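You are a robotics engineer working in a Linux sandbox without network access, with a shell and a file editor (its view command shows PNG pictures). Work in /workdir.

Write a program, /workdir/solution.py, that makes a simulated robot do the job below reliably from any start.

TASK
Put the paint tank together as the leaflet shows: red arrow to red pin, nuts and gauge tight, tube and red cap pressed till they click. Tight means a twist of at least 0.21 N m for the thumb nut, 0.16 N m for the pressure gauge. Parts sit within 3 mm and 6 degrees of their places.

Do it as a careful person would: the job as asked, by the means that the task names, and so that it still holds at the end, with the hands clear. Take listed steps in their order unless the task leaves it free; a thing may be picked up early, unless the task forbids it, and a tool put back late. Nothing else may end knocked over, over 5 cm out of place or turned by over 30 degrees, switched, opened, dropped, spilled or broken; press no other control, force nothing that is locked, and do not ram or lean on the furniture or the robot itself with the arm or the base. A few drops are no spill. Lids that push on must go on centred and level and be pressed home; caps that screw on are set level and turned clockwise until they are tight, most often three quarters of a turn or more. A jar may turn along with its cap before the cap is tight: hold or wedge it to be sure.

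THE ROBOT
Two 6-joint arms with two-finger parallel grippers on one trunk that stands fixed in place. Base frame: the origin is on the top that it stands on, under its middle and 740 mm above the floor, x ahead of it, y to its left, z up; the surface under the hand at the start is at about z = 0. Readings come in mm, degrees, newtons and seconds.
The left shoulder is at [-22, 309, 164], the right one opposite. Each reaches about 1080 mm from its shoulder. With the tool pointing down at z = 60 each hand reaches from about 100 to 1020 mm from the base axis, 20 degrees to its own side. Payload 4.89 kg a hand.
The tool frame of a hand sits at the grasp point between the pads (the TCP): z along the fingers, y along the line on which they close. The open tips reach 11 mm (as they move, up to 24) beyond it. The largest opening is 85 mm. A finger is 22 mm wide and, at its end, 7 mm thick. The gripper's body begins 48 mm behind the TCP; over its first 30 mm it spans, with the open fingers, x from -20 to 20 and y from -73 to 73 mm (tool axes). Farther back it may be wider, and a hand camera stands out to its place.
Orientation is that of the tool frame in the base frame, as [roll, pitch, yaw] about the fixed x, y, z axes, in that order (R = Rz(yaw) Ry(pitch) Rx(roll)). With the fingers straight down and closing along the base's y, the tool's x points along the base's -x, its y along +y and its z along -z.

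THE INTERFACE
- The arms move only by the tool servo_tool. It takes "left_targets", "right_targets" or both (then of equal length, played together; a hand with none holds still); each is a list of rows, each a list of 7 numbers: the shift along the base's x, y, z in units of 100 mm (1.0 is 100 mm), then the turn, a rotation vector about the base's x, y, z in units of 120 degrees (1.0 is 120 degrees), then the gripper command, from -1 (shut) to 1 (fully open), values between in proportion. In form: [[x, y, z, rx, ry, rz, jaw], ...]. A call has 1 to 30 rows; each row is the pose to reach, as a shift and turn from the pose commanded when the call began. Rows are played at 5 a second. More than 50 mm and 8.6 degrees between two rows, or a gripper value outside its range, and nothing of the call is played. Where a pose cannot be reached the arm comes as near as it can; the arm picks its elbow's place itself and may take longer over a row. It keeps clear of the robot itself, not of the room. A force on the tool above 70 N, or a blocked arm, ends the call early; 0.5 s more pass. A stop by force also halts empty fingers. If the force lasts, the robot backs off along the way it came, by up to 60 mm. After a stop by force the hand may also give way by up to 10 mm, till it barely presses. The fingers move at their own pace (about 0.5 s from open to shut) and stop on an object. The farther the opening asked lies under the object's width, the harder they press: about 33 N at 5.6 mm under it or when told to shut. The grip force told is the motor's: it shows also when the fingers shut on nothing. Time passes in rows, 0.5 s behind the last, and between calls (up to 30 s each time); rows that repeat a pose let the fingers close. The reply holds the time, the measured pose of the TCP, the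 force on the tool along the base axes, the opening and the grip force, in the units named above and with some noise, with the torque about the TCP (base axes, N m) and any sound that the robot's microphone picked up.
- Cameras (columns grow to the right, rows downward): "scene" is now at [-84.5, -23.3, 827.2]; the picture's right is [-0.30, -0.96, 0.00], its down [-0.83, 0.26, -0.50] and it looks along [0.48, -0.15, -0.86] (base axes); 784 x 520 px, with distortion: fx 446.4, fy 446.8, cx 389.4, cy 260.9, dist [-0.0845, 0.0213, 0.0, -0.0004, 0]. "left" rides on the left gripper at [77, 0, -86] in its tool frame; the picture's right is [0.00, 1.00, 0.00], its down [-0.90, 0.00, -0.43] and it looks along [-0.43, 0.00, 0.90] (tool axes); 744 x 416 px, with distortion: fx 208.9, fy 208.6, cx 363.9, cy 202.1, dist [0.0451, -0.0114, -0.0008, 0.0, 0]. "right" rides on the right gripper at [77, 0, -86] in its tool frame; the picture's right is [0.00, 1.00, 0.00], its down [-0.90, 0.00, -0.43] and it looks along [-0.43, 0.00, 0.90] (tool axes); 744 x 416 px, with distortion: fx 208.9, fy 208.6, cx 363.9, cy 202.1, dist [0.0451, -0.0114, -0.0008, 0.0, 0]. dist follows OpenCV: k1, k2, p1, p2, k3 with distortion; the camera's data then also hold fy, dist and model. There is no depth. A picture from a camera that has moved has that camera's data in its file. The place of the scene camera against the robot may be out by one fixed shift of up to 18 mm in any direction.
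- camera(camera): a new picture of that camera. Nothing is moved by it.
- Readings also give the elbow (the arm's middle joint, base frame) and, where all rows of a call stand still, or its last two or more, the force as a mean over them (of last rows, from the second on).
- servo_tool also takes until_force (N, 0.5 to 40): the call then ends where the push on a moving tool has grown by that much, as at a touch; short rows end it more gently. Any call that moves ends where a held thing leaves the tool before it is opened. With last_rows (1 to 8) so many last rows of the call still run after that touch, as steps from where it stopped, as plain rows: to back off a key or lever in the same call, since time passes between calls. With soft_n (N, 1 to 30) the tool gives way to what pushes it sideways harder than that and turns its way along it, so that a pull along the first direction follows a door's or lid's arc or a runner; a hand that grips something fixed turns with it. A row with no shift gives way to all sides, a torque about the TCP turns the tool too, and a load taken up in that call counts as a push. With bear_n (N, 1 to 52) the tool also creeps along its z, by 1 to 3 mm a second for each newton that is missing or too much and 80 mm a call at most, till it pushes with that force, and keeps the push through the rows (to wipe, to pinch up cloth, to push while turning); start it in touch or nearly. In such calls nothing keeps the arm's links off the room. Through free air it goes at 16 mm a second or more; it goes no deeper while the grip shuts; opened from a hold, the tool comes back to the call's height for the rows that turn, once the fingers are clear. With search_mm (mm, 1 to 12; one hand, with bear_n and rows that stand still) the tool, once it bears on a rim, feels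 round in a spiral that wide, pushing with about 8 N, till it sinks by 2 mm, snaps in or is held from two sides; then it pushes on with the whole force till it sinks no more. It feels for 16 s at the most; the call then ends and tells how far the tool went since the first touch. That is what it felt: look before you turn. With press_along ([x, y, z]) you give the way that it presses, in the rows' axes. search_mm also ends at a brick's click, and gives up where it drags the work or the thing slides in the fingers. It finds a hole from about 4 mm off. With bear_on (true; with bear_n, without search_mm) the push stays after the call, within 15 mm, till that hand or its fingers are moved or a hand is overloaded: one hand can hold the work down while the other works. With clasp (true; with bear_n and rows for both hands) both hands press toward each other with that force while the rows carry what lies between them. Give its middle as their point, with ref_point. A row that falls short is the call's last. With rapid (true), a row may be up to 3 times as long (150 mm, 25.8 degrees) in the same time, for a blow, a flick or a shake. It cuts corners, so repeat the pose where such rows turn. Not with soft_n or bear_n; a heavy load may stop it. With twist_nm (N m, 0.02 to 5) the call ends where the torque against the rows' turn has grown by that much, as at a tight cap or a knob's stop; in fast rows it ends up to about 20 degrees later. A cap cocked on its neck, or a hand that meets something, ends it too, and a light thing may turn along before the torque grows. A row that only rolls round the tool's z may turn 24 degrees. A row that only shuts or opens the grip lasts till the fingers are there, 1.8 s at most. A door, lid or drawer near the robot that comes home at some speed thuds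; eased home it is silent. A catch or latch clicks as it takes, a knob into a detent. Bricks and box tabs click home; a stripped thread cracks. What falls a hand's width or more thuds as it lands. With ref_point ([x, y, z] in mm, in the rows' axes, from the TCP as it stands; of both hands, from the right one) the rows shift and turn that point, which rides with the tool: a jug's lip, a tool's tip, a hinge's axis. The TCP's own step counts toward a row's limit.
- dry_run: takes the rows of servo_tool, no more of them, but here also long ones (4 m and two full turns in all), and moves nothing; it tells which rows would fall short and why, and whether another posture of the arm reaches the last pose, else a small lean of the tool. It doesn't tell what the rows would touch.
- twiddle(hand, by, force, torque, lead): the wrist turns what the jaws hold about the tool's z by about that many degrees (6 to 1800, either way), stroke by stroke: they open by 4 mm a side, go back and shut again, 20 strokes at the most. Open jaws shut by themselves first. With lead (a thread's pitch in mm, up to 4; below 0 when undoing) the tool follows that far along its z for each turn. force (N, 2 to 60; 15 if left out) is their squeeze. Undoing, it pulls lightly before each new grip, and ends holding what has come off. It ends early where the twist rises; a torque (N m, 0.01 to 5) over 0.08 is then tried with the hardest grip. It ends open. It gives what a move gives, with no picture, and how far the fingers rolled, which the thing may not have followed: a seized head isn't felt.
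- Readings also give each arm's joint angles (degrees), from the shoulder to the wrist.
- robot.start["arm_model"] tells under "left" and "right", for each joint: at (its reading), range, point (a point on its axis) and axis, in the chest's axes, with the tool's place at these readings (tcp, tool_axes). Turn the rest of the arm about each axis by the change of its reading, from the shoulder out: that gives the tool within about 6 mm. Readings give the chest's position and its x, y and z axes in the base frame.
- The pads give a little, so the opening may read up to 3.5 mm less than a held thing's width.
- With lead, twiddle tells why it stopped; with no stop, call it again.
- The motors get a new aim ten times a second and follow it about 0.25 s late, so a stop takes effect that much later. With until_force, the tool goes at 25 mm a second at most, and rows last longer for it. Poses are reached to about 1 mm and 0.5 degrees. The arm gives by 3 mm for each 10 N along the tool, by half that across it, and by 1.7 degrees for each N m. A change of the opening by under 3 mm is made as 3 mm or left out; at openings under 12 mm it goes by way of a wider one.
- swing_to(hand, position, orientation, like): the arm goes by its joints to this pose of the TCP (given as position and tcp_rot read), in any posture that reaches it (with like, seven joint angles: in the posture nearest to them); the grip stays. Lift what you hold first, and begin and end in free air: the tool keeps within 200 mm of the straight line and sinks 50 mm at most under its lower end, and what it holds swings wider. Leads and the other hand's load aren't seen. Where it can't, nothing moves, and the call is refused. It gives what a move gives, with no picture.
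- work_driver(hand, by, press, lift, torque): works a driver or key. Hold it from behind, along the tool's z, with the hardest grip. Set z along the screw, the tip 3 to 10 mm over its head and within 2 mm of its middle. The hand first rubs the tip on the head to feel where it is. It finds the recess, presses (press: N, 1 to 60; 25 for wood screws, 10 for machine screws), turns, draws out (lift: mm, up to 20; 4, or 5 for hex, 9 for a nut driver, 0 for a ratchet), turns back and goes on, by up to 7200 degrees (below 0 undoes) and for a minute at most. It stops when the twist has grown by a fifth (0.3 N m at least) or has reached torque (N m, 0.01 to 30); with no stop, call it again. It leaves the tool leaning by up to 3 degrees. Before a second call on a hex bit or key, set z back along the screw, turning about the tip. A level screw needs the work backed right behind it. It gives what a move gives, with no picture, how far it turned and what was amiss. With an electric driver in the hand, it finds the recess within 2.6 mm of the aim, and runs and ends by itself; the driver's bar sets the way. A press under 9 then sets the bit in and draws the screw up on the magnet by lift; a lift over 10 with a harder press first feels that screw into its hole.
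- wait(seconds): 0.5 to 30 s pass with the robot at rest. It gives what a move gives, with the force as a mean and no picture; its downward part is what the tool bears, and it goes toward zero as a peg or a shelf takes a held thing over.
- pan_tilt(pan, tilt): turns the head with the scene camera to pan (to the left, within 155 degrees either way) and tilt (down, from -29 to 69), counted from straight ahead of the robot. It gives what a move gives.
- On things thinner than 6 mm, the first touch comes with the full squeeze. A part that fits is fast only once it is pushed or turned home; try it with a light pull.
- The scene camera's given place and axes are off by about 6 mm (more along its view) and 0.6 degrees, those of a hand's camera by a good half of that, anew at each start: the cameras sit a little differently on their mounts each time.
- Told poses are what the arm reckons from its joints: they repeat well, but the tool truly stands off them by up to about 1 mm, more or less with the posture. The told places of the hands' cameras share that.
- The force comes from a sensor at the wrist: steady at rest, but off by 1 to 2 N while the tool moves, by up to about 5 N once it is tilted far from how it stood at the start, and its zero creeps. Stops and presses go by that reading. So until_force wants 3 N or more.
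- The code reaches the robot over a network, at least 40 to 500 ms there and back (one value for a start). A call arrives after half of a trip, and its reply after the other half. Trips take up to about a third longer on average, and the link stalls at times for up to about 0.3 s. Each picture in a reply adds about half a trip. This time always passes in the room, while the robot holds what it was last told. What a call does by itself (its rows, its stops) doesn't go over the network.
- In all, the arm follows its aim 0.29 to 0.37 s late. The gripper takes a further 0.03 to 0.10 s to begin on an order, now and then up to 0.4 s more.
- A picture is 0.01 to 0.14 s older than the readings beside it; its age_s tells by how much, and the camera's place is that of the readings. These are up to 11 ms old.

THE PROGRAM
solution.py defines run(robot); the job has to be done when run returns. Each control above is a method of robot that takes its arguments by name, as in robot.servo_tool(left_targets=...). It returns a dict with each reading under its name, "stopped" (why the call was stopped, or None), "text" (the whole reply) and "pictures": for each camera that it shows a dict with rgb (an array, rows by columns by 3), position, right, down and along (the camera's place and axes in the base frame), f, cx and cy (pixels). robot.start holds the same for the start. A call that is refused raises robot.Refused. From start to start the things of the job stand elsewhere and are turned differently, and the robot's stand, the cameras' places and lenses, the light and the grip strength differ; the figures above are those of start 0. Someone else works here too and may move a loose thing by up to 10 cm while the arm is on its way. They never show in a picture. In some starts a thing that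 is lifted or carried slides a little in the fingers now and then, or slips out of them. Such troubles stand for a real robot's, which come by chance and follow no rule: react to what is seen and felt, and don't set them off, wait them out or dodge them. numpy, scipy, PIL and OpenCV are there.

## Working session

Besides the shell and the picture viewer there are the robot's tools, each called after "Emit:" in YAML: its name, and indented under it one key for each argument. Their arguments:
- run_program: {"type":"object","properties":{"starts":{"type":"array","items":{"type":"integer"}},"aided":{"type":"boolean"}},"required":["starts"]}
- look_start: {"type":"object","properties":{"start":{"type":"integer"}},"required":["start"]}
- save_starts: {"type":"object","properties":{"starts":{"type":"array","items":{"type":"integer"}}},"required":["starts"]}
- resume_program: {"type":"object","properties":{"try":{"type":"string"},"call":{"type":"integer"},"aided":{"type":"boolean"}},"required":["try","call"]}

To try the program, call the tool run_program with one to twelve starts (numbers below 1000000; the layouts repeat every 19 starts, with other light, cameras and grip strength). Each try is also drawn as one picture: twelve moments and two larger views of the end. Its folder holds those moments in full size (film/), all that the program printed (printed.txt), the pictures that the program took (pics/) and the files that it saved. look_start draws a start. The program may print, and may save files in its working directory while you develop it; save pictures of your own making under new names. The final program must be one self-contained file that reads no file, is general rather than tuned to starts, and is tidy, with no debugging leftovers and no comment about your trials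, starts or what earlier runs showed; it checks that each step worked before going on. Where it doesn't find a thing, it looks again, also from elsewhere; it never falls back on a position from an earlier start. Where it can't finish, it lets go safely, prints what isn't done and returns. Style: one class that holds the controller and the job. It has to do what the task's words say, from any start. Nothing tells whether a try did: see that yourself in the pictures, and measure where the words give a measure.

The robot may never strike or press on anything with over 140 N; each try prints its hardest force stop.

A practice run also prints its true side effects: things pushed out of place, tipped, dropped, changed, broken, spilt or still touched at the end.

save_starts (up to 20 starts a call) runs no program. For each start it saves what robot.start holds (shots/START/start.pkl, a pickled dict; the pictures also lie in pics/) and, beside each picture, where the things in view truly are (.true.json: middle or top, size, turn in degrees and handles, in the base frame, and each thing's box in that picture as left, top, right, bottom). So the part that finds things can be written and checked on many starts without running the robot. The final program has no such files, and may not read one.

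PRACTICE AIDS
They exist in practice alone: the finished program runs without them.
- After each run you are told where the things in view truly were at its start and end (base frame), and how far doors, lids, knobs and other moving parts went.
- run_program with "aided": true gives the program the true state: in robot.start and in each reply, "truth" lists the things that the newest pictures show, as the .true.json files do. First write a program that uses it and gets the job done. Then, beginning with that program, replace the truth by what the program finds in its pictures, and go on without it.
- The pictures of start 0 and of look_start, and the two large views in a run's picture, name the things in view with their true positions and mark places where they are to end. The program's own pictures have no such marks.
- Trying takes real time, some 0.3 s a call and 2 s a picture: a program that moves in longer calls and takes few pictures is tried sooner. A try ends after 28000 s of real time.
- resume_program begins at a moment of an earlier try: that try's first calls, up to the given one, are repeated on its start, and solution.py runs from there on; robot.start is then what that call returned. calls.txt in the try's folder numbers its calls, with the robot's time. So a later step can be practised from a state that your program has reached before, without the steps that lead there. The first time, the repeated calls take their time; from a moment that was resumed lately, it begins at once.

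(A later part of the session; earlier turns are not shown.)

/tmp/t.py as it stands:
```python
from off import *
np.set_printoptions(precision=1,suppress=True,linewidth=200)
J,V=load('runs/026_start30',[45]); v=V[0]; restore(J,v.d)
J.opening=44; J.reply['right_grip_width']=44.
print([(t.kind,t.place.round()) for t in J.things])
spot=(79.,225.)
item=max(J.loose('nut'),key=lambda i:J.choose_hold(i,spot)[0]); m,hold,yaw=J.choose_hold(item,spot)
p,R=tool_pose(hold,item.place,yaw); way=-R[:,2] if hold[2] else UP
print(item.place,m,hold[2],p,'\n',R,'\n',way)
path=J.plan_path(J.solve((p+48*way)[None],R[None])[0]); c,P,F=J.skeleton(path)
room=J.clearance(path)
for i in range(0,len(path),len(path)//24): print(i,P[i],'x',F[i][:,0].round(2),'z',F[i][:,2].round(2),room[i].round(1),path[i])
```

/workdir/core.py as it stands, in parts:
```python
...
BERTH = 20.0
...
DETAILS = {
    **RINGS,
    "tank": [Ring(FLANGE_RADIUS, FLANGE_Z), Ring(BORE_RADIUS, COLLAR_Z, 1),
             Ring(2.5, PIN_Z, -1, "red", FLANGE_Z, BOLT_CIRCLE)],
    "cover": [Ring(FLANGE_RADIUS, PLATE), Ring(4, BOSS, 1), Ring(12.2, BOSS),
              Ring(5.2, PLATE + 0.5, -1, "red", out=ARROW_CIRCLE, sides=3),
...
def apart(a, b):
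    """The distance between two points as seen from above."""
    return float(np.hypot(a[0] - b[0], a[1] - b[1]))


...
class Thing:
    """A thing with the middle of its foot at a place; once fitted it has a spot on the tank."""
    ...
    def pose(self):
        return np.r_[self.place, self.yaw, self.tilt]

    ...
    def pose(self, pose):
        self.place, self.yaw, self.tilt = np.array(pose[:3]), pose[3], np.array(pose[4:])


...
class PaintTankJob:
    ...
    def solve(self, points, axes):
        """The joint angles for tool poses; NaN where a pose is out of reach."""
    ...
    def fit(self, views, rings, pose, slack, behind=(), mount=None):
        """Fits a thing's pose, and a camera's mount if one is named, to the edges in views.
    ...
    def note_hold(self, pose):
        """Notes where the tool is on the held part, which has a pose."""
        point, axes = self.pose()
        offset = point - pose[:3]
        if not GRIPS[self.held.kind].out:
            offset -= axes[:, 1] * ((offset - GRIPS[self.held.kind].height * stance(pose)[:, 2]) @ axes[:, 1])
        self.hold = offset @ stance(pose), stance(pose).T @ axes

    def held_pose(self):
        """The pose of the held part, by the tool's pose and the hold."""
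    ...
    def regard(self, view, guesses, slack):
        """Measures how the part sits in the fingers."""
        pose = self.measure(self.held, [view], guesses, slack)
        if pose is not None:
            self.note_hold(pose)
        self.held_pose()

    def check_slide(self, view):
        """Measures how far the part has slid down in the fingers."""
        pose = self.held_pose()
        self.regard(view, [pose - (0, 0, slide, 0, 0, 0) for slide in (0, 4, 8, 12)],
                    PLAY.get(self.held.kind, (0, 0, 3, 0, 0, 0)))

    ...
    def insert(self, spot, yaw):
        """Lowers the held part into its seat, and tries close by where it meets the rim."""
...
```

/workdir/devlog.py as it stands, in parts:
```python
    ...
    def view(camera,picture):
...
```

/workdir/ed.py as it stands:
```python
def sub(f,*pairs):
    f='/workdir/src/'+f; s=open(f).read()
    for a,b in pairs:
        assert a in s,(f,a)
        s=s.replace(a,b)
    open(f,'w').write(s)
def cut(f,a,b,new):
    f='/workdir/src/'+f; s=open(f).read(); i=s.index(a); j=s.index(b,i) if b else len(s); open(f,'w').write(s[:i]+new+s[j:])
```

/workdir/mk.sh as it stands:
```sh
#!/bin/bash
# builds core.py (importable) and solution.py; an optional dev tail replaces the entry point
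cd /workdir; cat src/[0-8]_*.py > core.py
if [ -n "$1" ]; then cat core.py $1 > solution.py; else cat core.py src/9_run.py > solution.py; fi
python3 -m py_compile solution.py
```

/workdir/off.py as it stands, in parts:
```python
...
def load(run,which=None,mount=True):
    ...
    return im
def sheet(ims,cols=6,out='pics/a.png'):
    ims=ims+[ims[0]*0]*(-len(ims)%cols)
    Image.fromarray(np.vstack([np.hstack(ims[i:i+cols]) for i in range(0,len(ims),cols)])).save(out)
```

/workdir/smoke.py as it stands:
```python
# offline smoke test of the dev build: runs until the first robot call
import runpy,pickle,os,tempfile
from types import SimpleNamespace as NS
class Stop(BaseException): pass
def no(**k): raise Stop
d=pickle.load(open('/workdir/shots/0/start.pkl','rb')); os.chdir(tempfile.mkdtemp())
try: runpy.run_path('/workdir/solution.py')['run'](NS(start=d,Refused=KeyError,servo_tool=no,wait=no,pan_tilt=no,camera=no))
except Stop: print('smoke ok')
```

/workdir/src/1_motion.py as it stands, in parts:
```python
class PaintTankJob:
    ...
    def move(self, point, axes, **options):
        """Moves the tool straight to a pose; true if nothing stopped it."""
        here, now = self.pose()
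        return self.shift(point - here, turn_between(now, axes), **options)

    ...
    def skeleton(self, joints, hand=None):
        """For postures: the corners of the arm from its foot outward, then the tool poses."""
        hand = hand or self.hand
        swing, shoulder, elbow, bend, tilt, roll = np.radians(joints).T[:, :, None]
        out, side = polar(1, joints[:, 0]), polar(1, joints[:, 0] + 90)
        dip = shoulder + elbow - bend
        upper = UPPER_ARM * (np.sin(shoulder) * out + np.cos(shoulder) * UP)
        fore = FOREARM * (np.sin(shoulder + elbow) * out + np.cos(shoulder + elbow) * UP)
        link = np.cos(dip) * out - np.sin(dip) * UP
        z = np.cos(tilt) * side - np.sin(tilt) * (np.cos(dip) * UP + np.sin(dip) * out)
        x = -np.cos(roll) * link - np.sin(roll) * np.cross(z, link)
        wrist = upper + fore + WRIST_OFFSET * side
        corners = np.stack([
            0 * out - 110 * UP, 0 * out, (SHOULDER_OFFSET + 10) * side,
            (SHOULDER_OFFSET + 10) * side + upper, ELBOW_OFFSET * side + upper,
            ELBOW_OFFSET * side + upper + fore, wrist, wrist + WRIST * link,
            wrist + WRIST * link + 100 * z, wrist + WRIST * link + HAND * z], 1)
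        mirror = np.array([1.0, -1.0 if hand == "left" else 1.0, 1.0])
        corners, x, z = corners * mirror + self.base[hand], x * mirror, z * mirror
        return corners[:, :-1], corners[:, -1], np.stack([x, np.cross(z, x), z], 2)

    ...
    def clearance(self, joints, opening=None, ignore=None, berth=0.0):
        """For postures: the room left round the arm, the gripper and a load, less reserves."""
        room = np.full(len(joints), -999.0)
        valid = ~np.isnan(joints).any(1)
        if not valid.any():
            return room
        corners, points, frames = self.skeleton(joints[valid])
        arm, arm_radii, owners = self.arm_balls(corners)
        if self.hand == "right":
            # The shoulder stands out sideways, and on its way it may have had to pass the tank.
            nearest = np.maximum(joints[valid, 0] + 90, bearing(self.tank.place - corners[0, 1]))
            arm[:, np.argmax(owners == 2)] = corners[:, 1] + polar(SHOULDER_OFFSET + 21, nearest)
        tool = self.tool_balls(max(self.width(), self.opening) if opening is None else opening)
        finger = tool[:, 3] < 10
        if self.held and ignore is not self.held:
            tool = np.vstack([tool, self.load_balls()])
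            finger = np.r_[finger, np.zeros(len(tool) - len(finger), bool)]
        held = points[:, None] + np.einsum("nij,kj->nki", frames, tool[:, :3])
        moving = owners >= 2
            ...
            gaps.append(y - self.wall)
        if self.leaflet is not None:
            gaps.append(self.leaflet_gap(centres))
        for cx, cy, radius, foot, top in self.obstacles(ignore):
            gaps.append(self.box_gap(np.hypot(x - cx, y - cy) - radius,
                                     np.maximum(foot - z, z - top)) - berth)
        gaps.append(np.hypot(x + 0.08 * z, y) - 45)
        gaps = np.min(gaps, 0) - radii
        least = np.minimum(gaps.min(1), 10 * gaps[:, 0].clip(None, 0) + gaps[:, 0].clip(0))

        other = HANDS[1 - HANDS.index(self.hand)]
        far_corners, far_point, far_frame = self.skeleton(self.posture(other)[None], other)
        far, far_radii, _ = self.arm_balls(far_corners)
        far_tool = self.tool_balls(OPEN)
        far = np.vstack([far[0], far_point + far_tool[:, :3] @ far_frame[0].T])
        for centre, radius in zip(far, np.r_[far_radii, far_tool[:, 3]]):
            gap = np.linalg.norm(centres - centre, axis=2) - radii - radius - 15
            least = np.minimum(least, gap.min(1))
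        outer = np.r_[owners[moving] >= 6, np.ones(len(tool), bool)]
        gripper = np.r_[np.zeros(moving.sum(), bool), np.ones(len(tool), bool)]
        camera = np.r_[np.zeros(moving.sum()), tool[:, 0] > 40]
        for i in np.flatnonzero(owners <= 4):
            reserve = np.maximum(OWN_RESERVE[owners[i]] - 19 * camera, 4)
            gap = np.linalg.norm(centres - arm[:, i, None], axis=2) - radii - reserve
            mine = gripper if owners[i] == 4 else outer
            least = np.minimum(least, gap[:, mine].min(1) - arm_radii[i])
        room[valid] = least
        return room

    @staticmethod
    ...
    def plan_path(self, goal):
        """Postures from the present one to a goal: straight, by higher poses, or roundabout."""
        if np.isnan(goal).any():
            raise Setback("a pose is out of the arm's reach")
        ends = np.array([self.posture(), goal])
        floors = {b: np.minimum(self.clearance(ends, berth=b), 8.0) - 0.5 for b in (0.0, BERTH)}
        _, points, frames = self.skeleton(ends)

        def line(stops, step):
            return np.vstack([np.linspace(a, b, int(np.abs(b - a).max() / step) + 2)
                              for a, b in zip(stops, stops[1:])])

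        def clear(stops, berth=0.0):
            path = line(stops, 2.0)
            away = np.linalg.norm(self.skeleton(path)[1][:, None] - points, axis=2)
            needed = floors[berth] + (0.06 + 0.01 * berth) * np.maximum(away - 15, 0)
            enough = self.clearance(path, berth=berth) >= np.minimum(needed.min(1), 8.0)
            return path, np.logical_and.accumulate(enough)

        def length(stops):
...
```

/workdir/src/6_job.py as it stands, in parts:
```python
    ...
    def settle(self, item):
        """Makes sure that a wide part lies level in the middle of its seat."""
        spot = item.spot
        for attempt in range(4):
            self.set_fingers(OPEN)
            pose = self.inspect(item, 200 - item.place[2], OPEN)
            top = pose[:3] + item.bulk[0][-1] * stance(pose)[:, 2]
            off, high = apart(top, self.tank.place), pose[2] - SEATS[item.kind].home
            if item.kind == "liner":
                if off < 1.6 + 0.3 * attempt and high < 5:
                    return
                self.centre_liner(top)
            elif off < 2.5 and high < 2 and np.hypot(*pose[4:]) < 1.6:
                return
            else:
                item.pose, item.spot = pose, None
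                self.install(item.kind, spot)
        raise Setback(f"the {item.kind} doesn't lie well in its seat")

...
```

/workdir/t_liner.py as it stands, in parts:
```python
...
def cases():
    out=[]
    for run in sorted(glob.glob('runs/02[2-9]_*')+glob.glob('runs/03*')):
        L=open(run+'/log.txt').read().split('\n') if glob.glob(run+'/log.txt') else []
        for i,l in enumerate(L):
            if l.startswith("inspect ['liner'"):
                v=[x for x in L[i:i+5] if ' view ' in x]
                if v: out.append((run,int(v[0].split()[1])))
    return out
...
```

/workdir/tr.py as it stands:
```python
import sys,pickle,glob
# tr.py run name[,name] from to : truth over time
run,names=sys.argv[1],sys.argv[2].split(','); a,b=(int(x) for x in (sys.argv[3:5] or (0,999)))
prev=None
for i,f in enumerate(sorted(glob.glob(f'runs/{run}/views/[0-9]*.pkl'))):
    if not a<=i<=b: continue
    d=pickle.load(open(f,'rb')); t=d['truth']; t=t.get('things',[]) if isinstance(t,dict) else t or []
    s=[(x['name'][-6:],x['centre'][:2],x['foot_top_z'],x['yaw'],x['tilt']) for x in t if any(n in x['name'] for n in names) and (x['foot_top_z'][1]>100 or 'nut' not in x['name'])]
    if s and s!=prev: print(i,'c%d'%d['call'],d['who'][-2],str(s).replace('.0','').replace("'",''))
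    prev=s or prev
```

```bash
cd /workdir; cat > /tmp/e3.py <<'E'
from ed import *
sub('1_motion.py',
('''        if not valid.any():
            return room
        corners, points, frames = self.skeleton(joints[valid])
''','''        if valid.any():
            room[valid] = self.gaps(joints[valid], opening, ignore, berth).min(1)
        return room

    def gaps(self, joints, opening=None, ignore=None, berth=0.0):
        """The same for each of the balls that move."""
        corners, points, frames = self.skeleton(joints)
'''),
('joints[valid, 0] + 90','joints[:, 0] + 90'),
('''        least = np.minimum(gaps.min(1), 10 * gaps[:, 0].clip(None, 0) + gaps[:, 0].clip(0))
''','''        gaps[gaps[:, 0] < 0, 0] *= 10
'''),
('''            gap = np.linalg.norm(centres - centre, axis=2) - radii - radius - 15
            least = np.minimum(least, gap.min(1))
''','''            gaps = np.minimum(gaps, np.linalg.norm(centres - centre, axis=2) - radii - radius - 15)
'''),
('''            least = np.minimum(least, gap[:, mine].min(1) - arm_radii[i])
        room[valid] = least
        return room
''','''            gaps[:, mine] = np.minimum(gaps, gap - arm_radii[i])[:, mine]
        return gaps
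'''),
('''        floors = {b: np.minimum(self.clearance(ends, berth=b), 8.0) - 0.5 for b in (0.0, BERTH)}
''','''        at_ends = {berth: self.gaps(ends, berth=berth) for berth in (0.0, BERTH)}
'''),
('''            needed = floors[berth] + (0.06 + 0.01 * berth) * np.maximum(away - 15, 0)
            enough = self.clearance(path, berth=berth) >= np.minimum(needed.min(1), 8.0)
            return path, np.logical_and.accumulate(enough)
''','''            # Near its ends a path may be as tight as they are.
            floor = np.minimum(at_ends[berth], at_ends[berth].min(1, keepdims=True).clip(-berth, 8))
            needed = floor - 0.5 + (0.06 + 0.01 * berth) * np.maximum(away - 15, 0)[:, :, None]
            enough = self.gaps(path, berth=berth) >= np.minimum(needed.min(1), 8.0)
            return path, np.logical_and.accumulate(enough.all(1))
'''))
E
python /tmp/e3.py; ./mk.sh tail_dev.py; python /tmp/t.py | tail -25 | cut -c1-90 | awk 'NR%2'; python tr.py 026_start30 liner,"paint tank" 15 22; sed -n 20,45p runs/026_start30/log.txt | grep -A8 centre_liner | cut -c1-160;  time OMP_NUM_THREADS=1 python fake.py | cut -c1-250 | grep -E "<<|!|IK"
```

```text
0 [ 274.2 -501.6  211.4] x [-0.6  0.8 -0. ] z [ 0. -0. -1.] -19.4 [-56.6 -46.1 136.9  90.9
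18 [ 275.4 -503.4  259.3] x [-0.6  0.8 -0. ] z [ 0. -0. -1.] -15.2 [-56.6 -45.3 129.7  84.
36 [ 275.1 -500.8  300.3] x [-0.6  0.8 -0. ] z [ 0. -0. -1.] -12.1 [-56.2 -44.6 123.5  79.
54 [ 290.  -484.1  280.7] x [-0.6  0.8 -0. ] z [-0. -0. -1.] -12.7 [-49.  -43.3 126.2  83.
72 [ 302.6 -463.6  260.8] x [-0.6  0.8 -0. ] z [-0. -0. -1.] 3.6 [-41.9 -42.1 128.9  87.6 
90 [ 312.3 -439.9  240.6] x [-0.6  0.8 -0. ] z [ 0. -0. -1.] 30.3 [-34.7 -40.9 131.6  91.9
108 [ 318.2 -413.5  220.4] x [-0.6  0.8 -0. ] z [ 0.  -0.1 -1. ] 36.1 [-27.5 -39.6 134.3  
126 [ 319.7 -385.2  200.2] x [-0.6  0.8 -0.1] z [ 0.  -0.1 -1. ] 25.0 [-20.3 -38.4 137.  1
144 [ 316.5 -356.1  180.1] x [-0.6  0.8 -0.1] z [ 0.  -0.1 -1. ] 20.2 [-13.2 -37.2 139.7 1
162 [ 308.3 -326.9  160.3] x [-0.6  0.8 -0.1] z [ 0.  -0.1 -1. ] 16.3 [ -6.  -36.  142.4 1
180 [ 299.7 -305.3  140.1] x [-0.6  0.8 -0.1] z [ 0.1 -0.1 -1. ] 28.8 [ -0.5 -34.4 145.1 1
198 [ 303.5 -307.4  110.1] x [-0.6  0.8 -0.1] z [ 0.1 -0.1 -1. ] 20.4 [ -1.  -30.7 148.6 1
216 [ 302.8 -309.5   81.5] x [-0.6  0.8 -0.1] z [ 0.1 -0.1 -1. ] 15.1 [ -1.6 -27.1 152.1 1
15 c46 insert [( liner, [328, -445], [165, 269], -71, 0), (t tank, [328, -445], [0, 141], -90, 0)]
16 c55 inspect [( liner, [328, -443], [12, 114], -72, 0), (t tank, [328, -445], [0, 141], -90, 0)]
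17 c65 inspect [( liner, [330, -444], [12, 115], -74, 0), (t tank, [328, -445], [0, 141], -90, 0)]
centre_liner [] call 55 t 100
inspect ['liner', np.float64(187.5), 85.0] call 62 t 117
      view 17 call 65 ['settle', 'inspect'] [('liner', [330.0, -444.0], 12.0, -74.0, 0), (' tank', [328.0, -445.0], 0.0, -90.0, 0)]
   locate tank True [ 329.3 -445.1    0. ] -180.0
   inspect [ 331.1 -444.7   12.4 -180.    -0.2   -0.3] off [1.8 0.4]
pick ['gasket', (0, 0)] call 65 t 123
      view 18 call 69 ['install', 'pick'] [('asket', [202.0, -688.0], 0.0, 64.0, 0), (' tank', [328.0, -445.0], 0.0, -90.0, 0)]
   locate gasket True [ 202.  -688.1    0. ] 0.0
      view 19 call 74 ['install', 'pick'] [('asket', [211.0, -689.0], 0.0, 71.0, 0), (' tank', [328.0, -445.0], 0.0, -90.0, 0)]
 4 views 8 lin 7/-0 gas 6/-10 cov 7/-0 nut 6/-10 nut 6/+0 nut 6/+0 nut 6/+0 gau 5/-20 tub 3/+25 cap -19/+30![ 428 -538]  rows 1951 cpu 36
13 views 8 lin 6/+0 gas 6/+0 cov 7/-0 nut 7/-0 nut 7/-0 nut 6/+0 nut -2/-70![ 192 -411] gau -24/-40![ 338 -686] tub 4/-15 cap -17/-70![ 111 -614]  rows 1993 cpu 42
14 views 8 lin 6/-0 gas 5/-30 cov 7/+0 nut 7/-0 nut 7/-0 nut 6/-10 nut 1/-65![ 193 -379] gau 4/-30 tub 6/-10 cap 6/+0  rows 1888 cpu 31
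15 views 8 lin 6/+0 gas 5/-25 cov 7/-0 nut 6/-10 nut 5/-25 nut 5/+10 nut -4/-70![ 202 -482] gau 4/-25 tub 6/+5 cap 5/-10  rows 1984 cpu 44
16 views 8 lin 7/+0 gas 6/-15 cov 7/-0 nut 6/-10 nut 6/-0 nut 6/+5 nut 5/-15 gau 5/-20 tub 4/+20 cap -16/-25![ 632 -478]  rows 1956 cpu 34
real	4m41.506s
user	7m22.656s
sys	0m2.989s
```

```bash
cd /workdir; python - <<'E'
from ed import *
sub('6_job.py',('off < 1.6 + 0.3 * attempt','off < 1.4 + 0.3 * attempt'))
E
./mk.sh; python smoke.py
```

```text
smoke ok
```

Emit:
run_program:
  starts: [49,39]

```text
start 49: the program ran to its end; ended at 1585 s after 460 calls; force stops 0; side effects: none; picture: runs/027_start49/film.png
truly, at the start (base frame, mm): tank liner middle [436.0, -618.0, 51.0], turned -89.0 degrees; rubber gasket middle [202.0, -688.0, 4.0], turned 64.0 degrees; tank cover middle [428.0, -230.0, 20.0], turned -92.0 degrees; thumb nut middle [492.0, -483.0, 8.0], turned 133.0 degrees; thumb nut middle [195.0, -339.0, 8.0], turned -154.0 degrees; thumb nut middle [82.0, -255.0, 8.0], turned 176.0 degrees; thumb nut middle [302.0, -311.0, 8.0], turned -106.0 degrees; pressure gauge middle [505.0, -765.0, 49.0], turned -62.0 degrees; pickup tube middle [567.0, -733.0, 77.0], turned -62.0 degrees; regulator cap middle [331.0, -751.0, 10.0], turned -88.0 degrees; paint tank middle [328.0, -445.0, 71.0], turned -90.0 degrees; mangled spike middle [438.0, 160.0, 46.0], turned -90.0 degrees; red scrap tray middle [378.0, -15.0, 14.0], turned -90.0 degrees; leaflet middle [645.0, -445.0, 133.0], turned -90.0 degrees; mangled spike middle [258.0, 160.0, 46.0], turned -90.0 degrees; short shutter middle [348.0, 300.0, 67.0], turned -90.0 degrees
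truly, at the end (base frame, mm): tank liner middle [327.0, -444.0, 63.0], turned -93.0 degrees; tank cover middle [326.0, -445.0, 140.0], turned -91.0 degrees; thumb nut middle [271.0, -500.0, 134.0], turned 144.0 degrees; thumb nut middle [272.0, -388.0, 134.0], turned 81.0 degrees; thumb nut middle [383.0, -502.0, 134.0], turned 47.0 degrees; thumb nut middle [384.0, -390.0, 134.0], turned -58.0 degrees; pressure gauge middle [326.0, -492.0, 157.0], turned -74.0 degrees; pickup tube middle [326.0, -445.0, 97.0], turned -85.0 degrees; regulator cap middle [327.0, -398.0, 158.0], turned -179.0 degrees; short shutter middle [348.0, 300.0, 67.0], turned -90.0 degrees; paint tank middle [327.0, -445.0, 71.0], turned -91.0 degrees
setback: the hand doesn't get to the liner
setback: the hand doesn't get to the nut

start 39: the program ran to its end; ended at 1136 s after 445 calls; force stops 0; side effects: none; picture: runs/027_start39/film.png
truly, at the start (base frame, mm): tank liner middle [458.0, -338.0, 51.0], turned -90.0 degrees; rubber gasket middle [313.0, -331.0, 4.0], turned -92.0 degrees; tank cover middle [373.0, 95.0, 20.0], turned -89.0 degrees; thumb nut middle [460.0, -67.0, 8.0], turned 84.0 degrees; thumb nut middle [199.0, -110.0, 8.0], turned 168.0 degrees; thumb nut middle [156.0, 178.0, 8.0], turned -59.0 degrees; thumb nut middle [474.0, -175.0, 8.0], turned 81.0 degrees; pressure gauge middle [433.0, -488.0, 49.0], turned -103.0 degrees; pickup tube middle [501.0, -503.0, 77.0], turned -103.0 degrees; regulator cap middle [121.0, -272.0, 10.0], turned 147.0 degrees; paint tank middle [328.0, -145.0, 71.0], turned -90.0 degrees; fitting block middle [467.0, -495.0, 20.0], turned -103.0 degrees; leaflet middle [637.0, -216.0, 133.0],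 turned -88.0 degrees
truly, at the end (base frame, mm): tank liner middle [328.0, -144.0, 63.0], turned -6.0 degrees; rubber gasket middle [329.0, -144.0, 116.0], turned -90.0 degrees; tank cover middle [328.0, -144.0, 140.0], turned -89.0 degrees; thumb nut middle [384.0, -88.0, 135.0], turned -126.0 degrees; thumb nut middle [350.0, -163.0, 134.0], turned -114.0 degrees; thumb nut middle [384.0, -200.0, 135.0], turned -179.0 degrees; thumb nut middle [272.0, -201.0, 135.0], turned 56.0 degrees; pressure gauge middle [433.0, -488.0, 49.0], turned -103.0 degrees; pickup tube middle [501.0, -503.0, 77.0], turned -103.0 degrees; regulator cap middle [121.0, -272.0, 10.0], turned 147.0 degrees; mangled spike middle [438.0, 460.0, 46.0], turned -90.0 degrees; mangled spike middle [258.0, 460.0, 46.0], turned -90.0 degrees; short shutter middle [348.0, 600.0, 67.0], turned -90.0 degrees; paint tank middle [328.0, -145.0, 71.0], turned -90.0 degrees; leaflet middle [637.0, -216.0, 133.0], turned -88.0 degrees
setback: the nut is not to be seen in its seat
setback: no nut is to be seen
setback: no nut is to be seen
setback: no nut is to be seen
setback: no nut is to be seen
setback: no nut is to be seen
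setback: no nut is to be seen
setback: no nut is to be seen
not done: nut (run_down), nut (tighten), nut (tighten), nut (tighten), nut (tighten), gauge (tighten), tube (press), cap (press)
```

```bash
cd /workdir; ls runs/027_start39/pics | wc -l; ls runs/027_start39/pics | grep png | sed -n 40,60p | tr '\n' ' '; awk '$1>=195 && $1<=250 {printf "%s:%s:%s ",$1,$2,substr($4,1,5)}' runs/027_start39/calls.txt; cat runs/027_start39/pics/$(ls runs/027_start39/pics | grep json | sed -n 50p) | head -c 900
```

```text
216
210_right.png 215_right.png 219_right.png 223_right.png 231_right.png 234_right.png 237_right.png 243_right.png 246_right.png 250_right.png 253_right.png 256_right.png 261_right.png 264_right.png 267_right.png 272_right.png 277_right.png 282_right.png 285_right.png 293_right.png 303_right.png 195:566.9:servo 196:568.0:wait 197:568.1:camer 198:570.1:servo 199:571.2:wait 200:571.3:camer 201:573.7:servo 202:574.8:wait 203:574.9:camer 204:576.3:servo 205:577.2:servo 206:578.4:servo 207:580.4:servo 208:581.5:wait 209:581.6:camer 210:583.3:servo 211:584.4:wait 212:584.5:camer 213:587.9:servo 214:589.0:wait 215:589.1:camer 216:592.4:servo 217:593.5:wait 218:593.6:camer 219:595.6:servo 220:596.7:wait 221:596.8:camer 222:602.0:servo 223:606.9:servo 224:608.2:servo 225:609.3:wait 226:609.4:camer 227:612.4:servo 228:613.4:wait 229:613.5:camer 230:616.9:servo 231:618.0:wait 232:618.1:camer 233:628.7:servo 234:633.6:servo 235:634.7:wait 236:634.8:camer 237:636.1:servo 238:638.4:servo 239:640.1:servo 240:641.2:wait 241:641.4:camer 242:643.2:servo 243:649.2:servo 244:650.3:servo 245:651.4:wait 246:651.5:camer 247:654.1:servo 248:655.2:wait 249:655.3:camer 250:657.2:servo {"position": [344.6, 89.0, 425.9], "right": [-0.0009, -1.0, 0.0051], "down": [-0.9006, 0.003, 0.4347], "along":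 [-0.4347, -0.0042, -0.9006], "f": 208.9, "cx": 363.9, "cy": 202.1, "fy": 208.6, "dist": [0.0451, -0.0114, -0.0008, 0.0, 0], "model": "radial", "age_s": 0.04}
```

```bash
cd /workdir; cat > pp.py <<'E'
import sys,glob,cv2,numpy as np
# pp.py run from to : sheet of the program's own pictures
fs=[f for f in sorted(glob.glob(f'runs/{sys.argv[1]}/pics/*.png')) if int(sys.argv[2])<=int(f.split('/')[-1].split('_')[0])<=int(sys.argv[3])]
ims=[cv2.putText(cv2.resize(cv2.imread(f)[:330,110:630],None,fx=.9,fy=.9,interpolation=cv2.INTER_AREA),f.split('/')[-1][:-4],(5,20),0,.6,(0,255,0),2) for f in fs]
ims+=[ims[0]*0]*(-len(ims)%4); cv2.imwrite('pics/a.png',np.vstack([np.hstack(ims[i:i+4]) for i in range(0,len(ims),4)]))
E
ls runs/027_start39/pics | grep png | sed -n 30,42p | tr '\n' ' '; awk '$1>=180 && $1<=195 || $1>250 && $1<285 {printf "%s:%s:%s ",$1,$2,substr($4,1,5)}' runs/027_start39/calls.txt; python pp.py 027_start39 215 285
```

```text
137_right.png 143_right.png 147_right.png 150_right.png 162_right.png 174_right.png 179_right.png 184_right.png 187_right.png 198_right.png 210_right.png 215_right.png 219_right.png 180:546.5:servo 181:547.6:wait 182:547.7:camer 183:549.3:servo 184:553.5:servo 185:554.6:wait 186:554.7:camer 187:557.1:servo 188:558.2:wait 189:558.3:camer 190:560.2:servo 191:562.3:servo 192:563.4:servo 193:564.8:servo 194:565.7:servo 195:566.9:servo 251:658.4:servo 252:660.1:servo 253:677.1:servo 254:678.0:servo 255:679.1:wait 256:679.2:camer 257:680.3:servo 258:681.8:servo 259:683.5:servo 260:697.3:servo 261:698.4:servo 262:699.8:servo 263:700.7:servo 264:702.1:servo 265:703.2:wait 266:703.3:camer 267:704.7:servo 268:707.0:servo 269:768.8:twidd 270:831.4:twidd 271:832.9:servo 272:834.6:servo 273:835.8:servo 274:836.7:servo 275:837.8:servo 276:839.7:servo 277:840.8:wait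 278:840.9:camer 279:842.6:servo 280:843.8:wait 281:843.9:camer 282:847.2:servo 283:848.3:wait 284:848.4:camer 
```

View /workdir/pics/a.png

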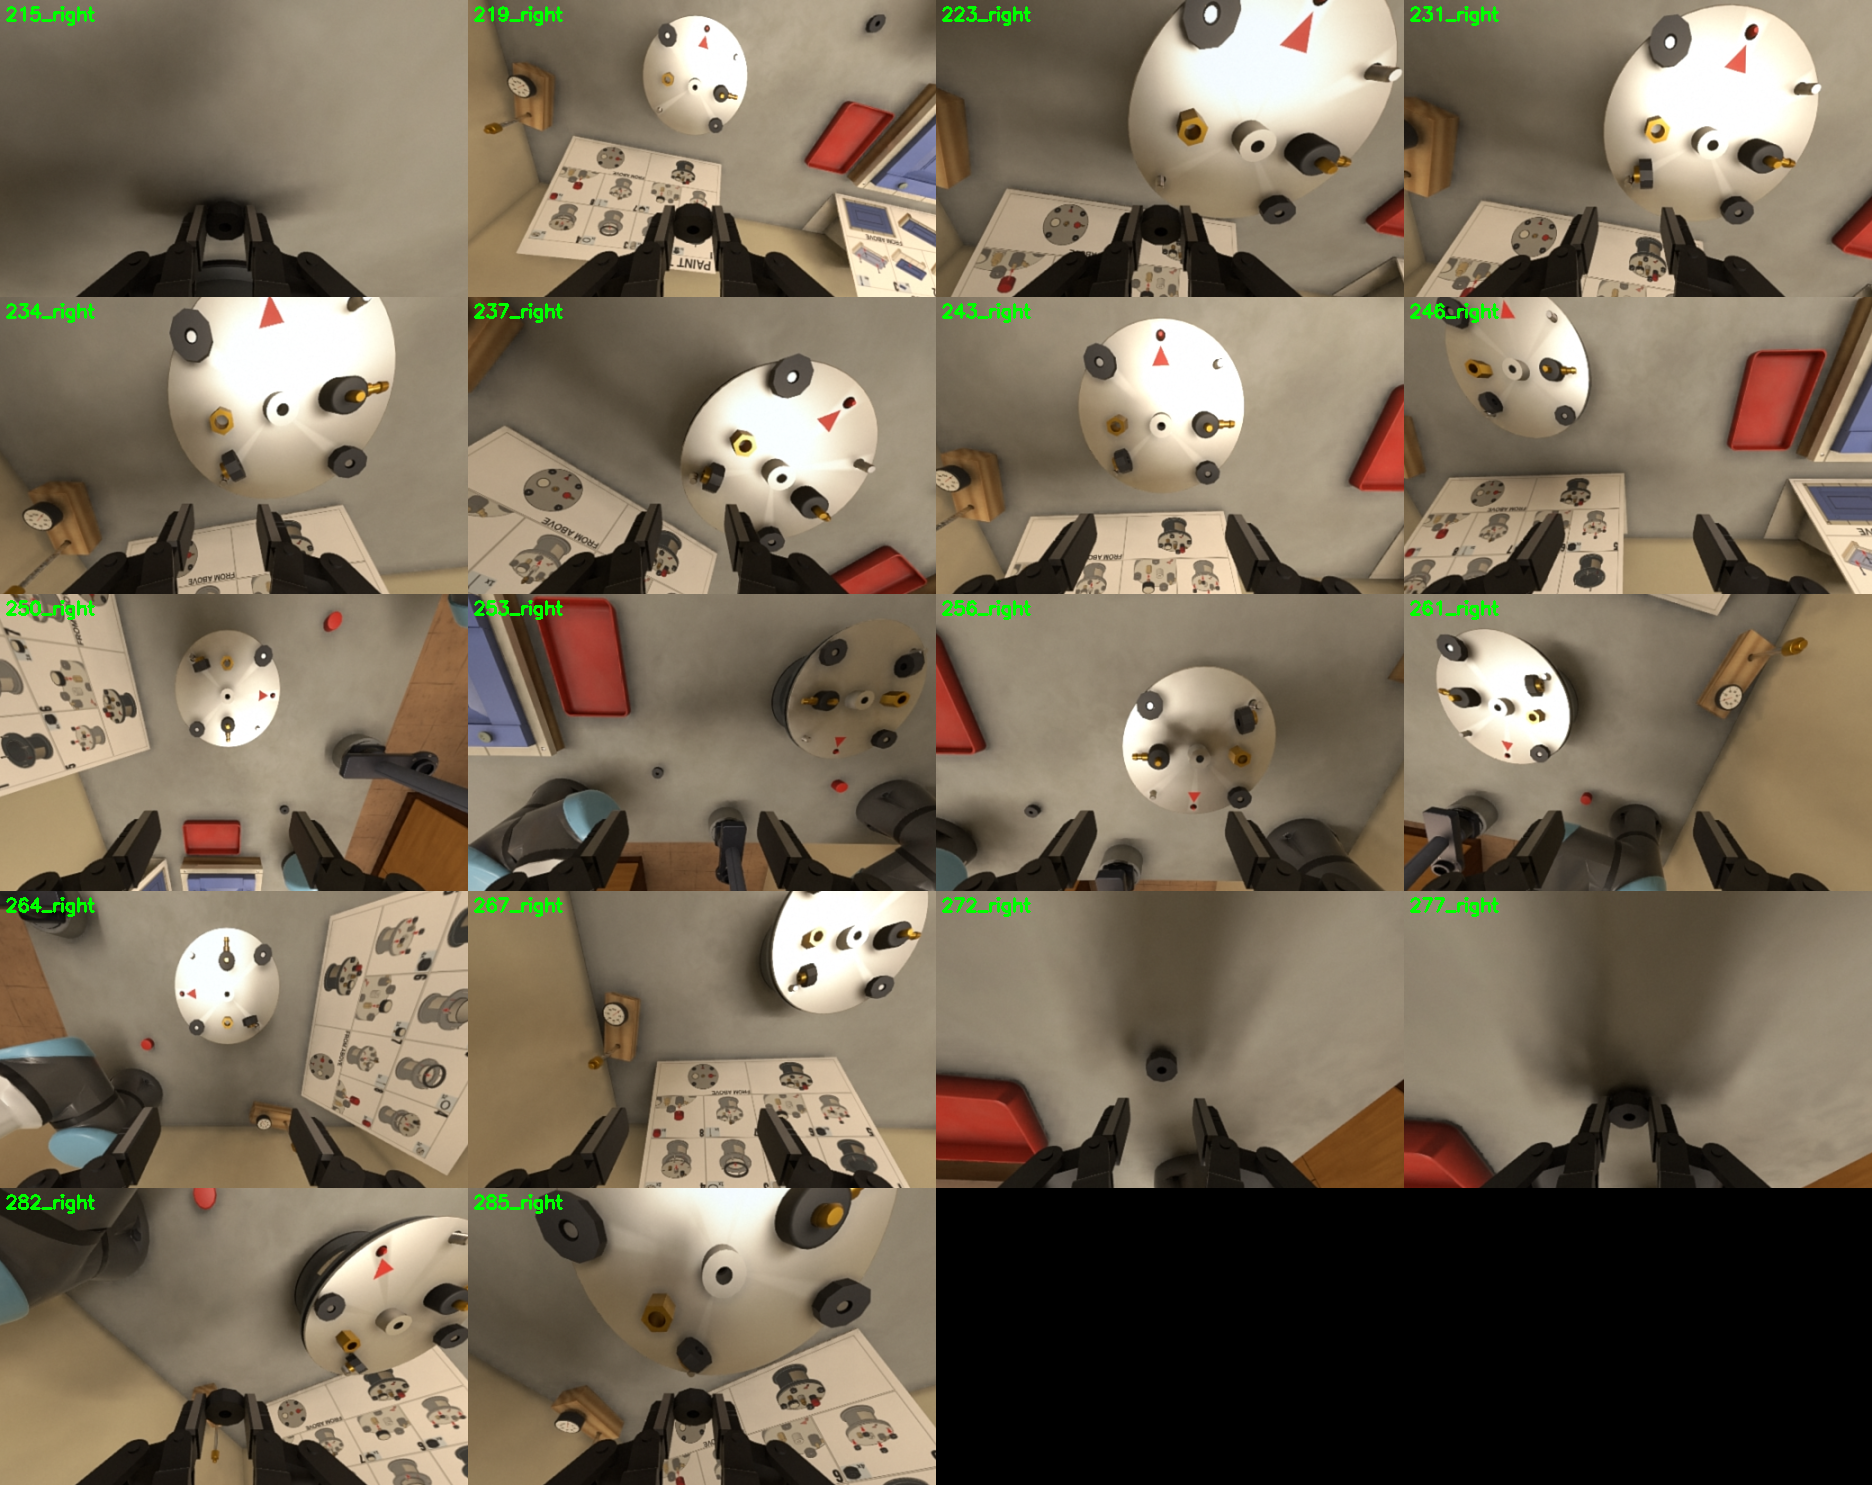

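```bash
cd /workdir; python - <<'E'
import cv2,numpy as np,json
ims=[]
for n in (215,219,223):
    im=cv2.imread(f'runs/027_start39/pics/{n}_right.png')[205:295,319:409]; ims.append(cv2.resize((255*(im/255.)**.5).astype(np.uint8),None,fx=5,fy=5,interpolation=cv2.INTER_CUBIC))
    d=json.load(open(f'runs/027_start39/pics/{n}_right.json')); C=np.array([d['right'],d['down'],d['along']]).T
    T=np.array([[0,1,0],[-.9,0,-.43],[-.43,0,.9]]).T; R=C@np.linalg.inv(T); print(n,(d['position']-R@[77,0,-86]).round(1),R[:,2].round(2),R[:,1].round(2))
cv2.imwrite('pics/a.png',np.hstack(ims))
E
cat > t_slide.py <<'E'
from t_liner import *
import sys,re
kinds=sys.argv[1].split(',')
for run in sorted(glob.glob('runs/02[2-9]_*')+glob.glob('runs/03*')):
    if not glob.glob(run+'/log.txt'): continue
    L=open(run+'/log.txt').read().split('\n'); line=''; kind=None; big=False
    for i,l in enumerate(L):
        if l.startswith('pick'):
            if big: print(line)
            kind=l.split("'")[1]; line='%s %s'%(run[5:],kind); big=False
        if kind in kinds and l.startswith('   regard') and ' view ' in L[i-1] and 'pick' not in L[i-1]:
            a,b=[np.array(x.split(),float) for x in re.findall(r'\[(.*?)\]',l)]
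            t=[x for x in eval(L[i-1][L[i-1].index('] [')+2:]) if kind[-3:] in x[0] and apart(x[1],a)<15]
            if t:
                t=max(t,key=lambda x:x[2]); line+=' | v%s was %+.1f now %+.1f xy %s tilt %d'%(L[i-1].split()[1],a[2]-t[2],a[2]+b[2]-t[2],(a[:2]-t[1]).round(),t[4])
                big|=max(abs(a[2]-t[2]),abs(a[2]+b[2]-t[2]))>2.2
    if big: print(line)
E
python t_slide.py nut,cap,gauge
```

```text
215 [ 196.5 -107.    27.5] [ 0.16 -0.04 -0.99] [0.27 0.96 0.  ]
219 [ 365.2 -134.   430.6] [ 0.16  0.05 -0.99] [-0.24  0.97  0.  ]
223 [ 381.5 -197.9  193.7] [ 0.16  0.05 -0.99] [-0.24  0.97  0.01]
022_start35 nut | v31 was +0.3 now +2.4 xy [-0.  0.] tilt 0 | v32 was +2.0 now +1.9 xy [-1. -0.] tilt 0
022_start35 cap | v68 was +0.0 now +0.0 xy [1. 0.] tilt 0 | v69 was -0.2 now -6.6 xy [1. 0.] tilt 0
023_start19 gauge | v70 was +4.2 now -1.3 xy [1. 0.] tilt 0 | v71 was +3.4 now -1.9 xy [1. 0.] tilt 0
023_start20 gauge | v60 was +0.3 now -1.0 xy [-0.  0.] tilt 0 | v61 was -1.3 now -2.2 xy [0. 0.] tilt 0
023_start22 cap | v71 was +3.8 now +3.8 xy [-1.  0.] tilt 12 | v72 was +3.9 now +3.9 xy [-0. -0.] tilt 12
023_start25 gauge | v51 was +0.2 now +0.2 xy [0. 0.] tilt 0 | v52 was +1.0 now -3.0 xy [0. 0.] tilt 0
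024_start28 cap | v77 was -0.4 now -1.2 xy [-0.  0.] tilt 0 | v78 was -1.2 now -6.7 xy [0. 0.] tilt 1
024_start30 nut | v73 was +0.0 now +3.7 xy [0. 0.] tilt 0 | v74 was +3.7 now +3.6 xy [-0. -0.] tilt 0 | v75 was +4.1 now +4.3 xy [-0. -0.] tilt 0 | v76 was +3.7 now +4.5 xy [ 0. -0.] tilt 0 | v77 was +4.7 now +4.7 xy [ 0. -1.] tilt 0 | v78 was +4.7 now +4.4 xy [-0. -0.] tilt 0 | v79 was +4.0 now +3.4 xy [ 0. -0.] tilt 0 | v80 was +3.9 now +4.4 xy [-0. -0.] tilt 0 | v81 was +4.2 now +4.2 xy [-0. -0.] tilt 0 | v82 was +4.5 now +5.3 xy [0. 0.] tilt 0 | v83 was +4.9 now +4.9 xy [-0. -0.] tilt 0 | v84 was +5.4 now +5.4 xy [0. 0.] tilt 0 | v85 was +4.6 now +2.5 xy [0. 0.] tilt 0 | v86 was +1.0 now +1.0 xy [-1. -1.] tilt 0 | v87 was -0.5 now -0.5 xy [-2. -2.] tilt 1
024_start36 cap | v67 was +0.2 now -1.0 xy [ 1. -0.] tilt 0 | v68 was -0.7 now -2.3 xy [ 1. -0.] tilt 0
024_start37 nut | v52 was -2.9 now -0.3 xy [1. 0.] tilt 0 | v53 was -1.0 now -1.0 xy [1. 0.] tilt 0
024_start37 cap | v76 was +0.0 now -10.1 xy [1. 1.] tilt 0 | v77 was -10.5 now -9.9 xy [-0.  0.] tilt 0
026_start29 cap | v80 was -0.7 now -2.0 xy [0. 0.] tilt 0 | v81 was -2.3 now -8.0 xy [1. 0.] tilt 0
026_start30 nut | v56 was -0.5 now +3.1 xy [ 0. -0.] tilt 0 | v57 was +4.0 now +3.5 xy [ 0. -0.] tilt 0 | v58 was +3.3 now +3.1 xy [ 0. -0.] tilt 0
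026_start30 nut | v67 was +0.6 now +0.6 xy [ 0. -1.] tilt 0 | v68 was -0.5 now +2.4 xy [1. 0.] tilt 0
026_start31 gauge | v59 was -0.1 now +1.6 xy [0. 0.] tilt 0 | v60 was +3.4 now +3.4 xy [-0.  0.] tilt 0 | v61 was +2.9 now +2.9 xy [-0.  0.] tilt 0 | v62 was +2.8 now -0.1 xy [ 0. -0.] tilt 0
026_start31 cap | v75 was +0.3 now -6.6 xy [0. 1.] tilt 0 | v76 was -7.0 now -9.4 xy [0. 1.] tilt 0
026_start38 nut | v31 was -0.1 now +2.0 xy [0. 0.] tilt 1 | v32 was +2.1 now +2.5 xy [0. 0.] tilt 1
```

View /workdir/pics/a.png

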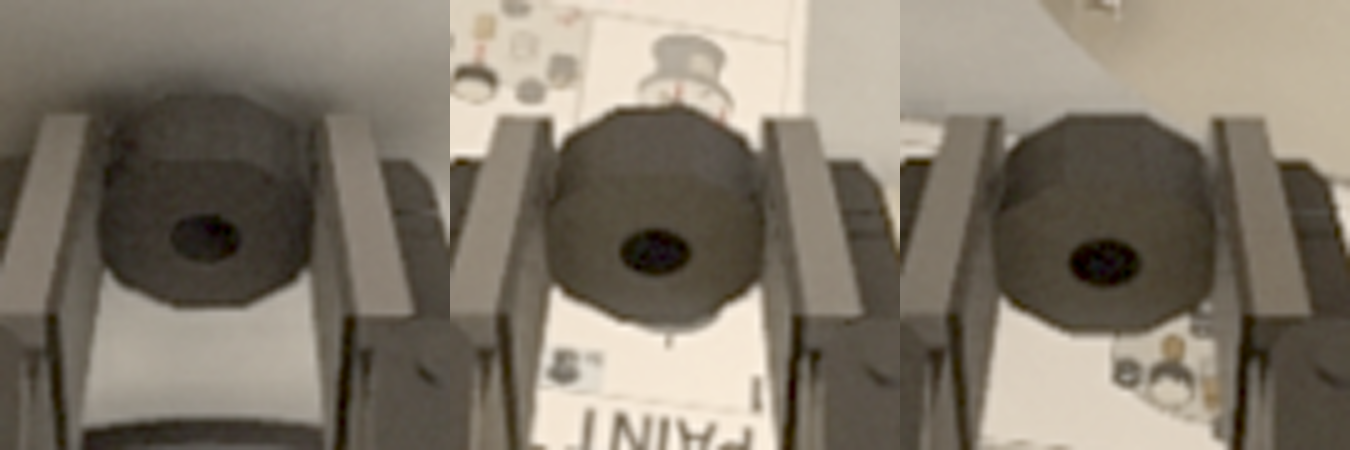

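```bash
cd /workdir; cat >> off.py <<'E'
def from_pic(J,run,n,width):
    """a view from a run's plain picture; the readings are rebuilt from the camera's place"""
    d=json.load(open(f'runs/{run}/pics/{n:03d}_right.json')); d['rgb']=np.array(Image.open(f'runs/{run}/pics/{n:03d}_right.png').convert('RGB'))
    C=np.array([d['right'],d['down'],d['along']]).T; T=np.array([[0,1,0],[-.9006,0,-.4347],[-.4347,0,.9006]]).T
    R=Rotation.from_matrix(C@np.linalg.inv(T)).as_matrix(); p=d['position']-R@[77,0,-86]
    J.reply=dict(J.reply); J.reply.update({'right_position':p,'right_tcp_rot':Rotation.from_matrix(R).as_euler('xyz',degrees=True),'right_joint angles':np.insert(J.solve(p[None],R[None])[0],2,0),'right_grip_width':width})
    v=J.view('right',d); v.rgb=d['rgb']; v.n=n; return v
E
cat > /tmp/t.py <<'E'
from off import *
np.set_printoptions(precision=1,suppress=True,linewidth=200)
J,_=load('runs/026_start38',[20]); J.mount['right']=np.zeros(6); J.things=[J.tank]
v=from_pic(J,'027_start39',215,27.6); it=Thing('nut',(199,-110,0),0); J.held=it; J.note_hold(it.pose); J.regard(v,[it.pose],(3,3,0,0,0,0)); print(J.held_pose())
for n in (219,223):
    v=from_pic(J,'027_start39',n,27.6); p=J.held_pose()
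    for s in (0,4,8,12): q,sup=J.fit([v],DETAILS['nut'],p-(0,0,s,0,0,0),(0,0,3,0,0,0)); print(n,s,q[:3]-p[:3],round(sup,2))
    for sl in ((3,3,0,0,0,0),(3,3,3,0,0,0),(6,6,6,0,0,0)):
        q,sup=J.fit([v],DETAILS['nut'],p,sl); print(n,sl[:3],(q[:3]-p[:3])@J.pose()[1],round(sup,2))
    J.check_slide(v); print('believed',J.held_pose()-p)
E
python /tmp/t.py; grep -h "went since" runs/02[2346]_*/log.txt | sed -E 's/.*first touch: //' | awk -F"'," '{print $2}' | cut -c1-130 | sort | uniq -c; grep -h "went since" runs/02[2346]_*/log.txt | sed -E 's/.*first touch: \[([^]]*)\].*/\1/' | tr '\n' ';'
```

```text
[ 200.9 -108.1    0.    -0.    -0.     0. ]
219 0 [0.  0.  2.5] 0.42
219 4 [ 0.   0.  -4.7] 0.18
219 8 [ 0.   0.  -7.5] 0.26
219 12 [ 0.   0.  -9.7] 0.12
219 (3, 3, 0) [-2.4 -2.6  0.4] 0.91
219 (3, 3, 3) [-1.9 -2.5 -0.2] 0.91
219 (6, 6, 6) [-2.1 -2.6  0.1] 0.91
believed [0. 0. 0. 0. 0. 0.]
223 0 [0.  0.  2.3] 0.21
223 4 [ 0.   0.  -3.8] 0.18
223 8 [ 0.   0.  -6.7] 0.24
223 12 [  0.    0.  -13.9] 0.11
223 (3, 3, 0) [-2.6  0.4  0.4] 0.23
223 (3, 3, 3) [-0.1  0.3 -2.4] 0.29
223 (6, 6, 6) [-2.1 -2.6 -1.8] 1.0
believed [0. 0. 0. 0. 0. 0.]
      5 
     60  'stopped in row 5 (right hand): it sank and bears again, or is held from two sides']
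0.1, 0.0, 0.0;-1.8, 1.1, -7.5;-2.4, 0.8, -7.6;-1.9, 0.1, -7.5;-2.8, 0.5, -7.5;0.1, -0.6, -7.0;0.8, -0.8, -7.5;1.1, -3.5, -0.4;0.6, -1.2, -7.5;0.1, -0.1, 0.0;0.8, -0.6, -7.6;1.4, -1.2, -7.5;2.4, -0.7, -0.1;1.3, 1.2, -7.4;1.6, 1.8, -7.6;1.6, 0.3, -7.5;-0.3, 0.3, -6.8;2.1, 0.9, -4.5;-0.2, 0.1, -6.7;0.1, 1.7, -7.4;-0.6, 0.5, -6.9;0.0, 0.1, -0.1;-0.2, -0.9, 0.0;-0.9, 0.7, -7.5;-0.1, -0.1, 0.0;-0.2, -0.5, -6.8;-1.7, -1.2, -0.4;-3.6, -1.4, -0.2;-2.9, 0.6, -7.5;-0.7, -0.2, -7.2;-4.2, 0.1, -7.5;-3.8, -0.1, -7.6;-1.3, -0.2, -7.6;-1.4, -1.1, -7.6;-2.3, -0.4, -7.6;-2.2, -1.1, -7.5;-1.4, -1.8, -8.7;-3.8, -0.5, -0.5;-0.1, 0.0, 0.0;-0.1, 0.0, -6.7;0.2, 0.1, 0.0;-0.2, 0.2, 0.0;-0.2, 0.0, 0.0;0.6, 0.6, -7.5;0.4, 0.0, -7.5;0.5, 1.6, -7.4;-0.2, 0.1, -0.1;0.3, 1.9, -7.5;0.3, 2.8, -10.7;0.0, -0.1, 0.0;0.7, -1.2, -7.5;-2.7, -0.8, -7.6;-1.7, -1.0, -7.5;0.4, -3.3, -5.1;1.7, 0.0, -7.5;0.0, 0.1, -0.1;0.4, 0.5, -7.5;0.0, 0.0, 0.0;-0.1, 0.0, 0.0;-2.4, 1.7, -7.5;-1.9, 0.3, -7.5;-2.2, 1.1, -7.3;0.0, 0.0, 0.0;-2.4, -0.7, -5.6;-2.5, -1.5, -5.5;
```

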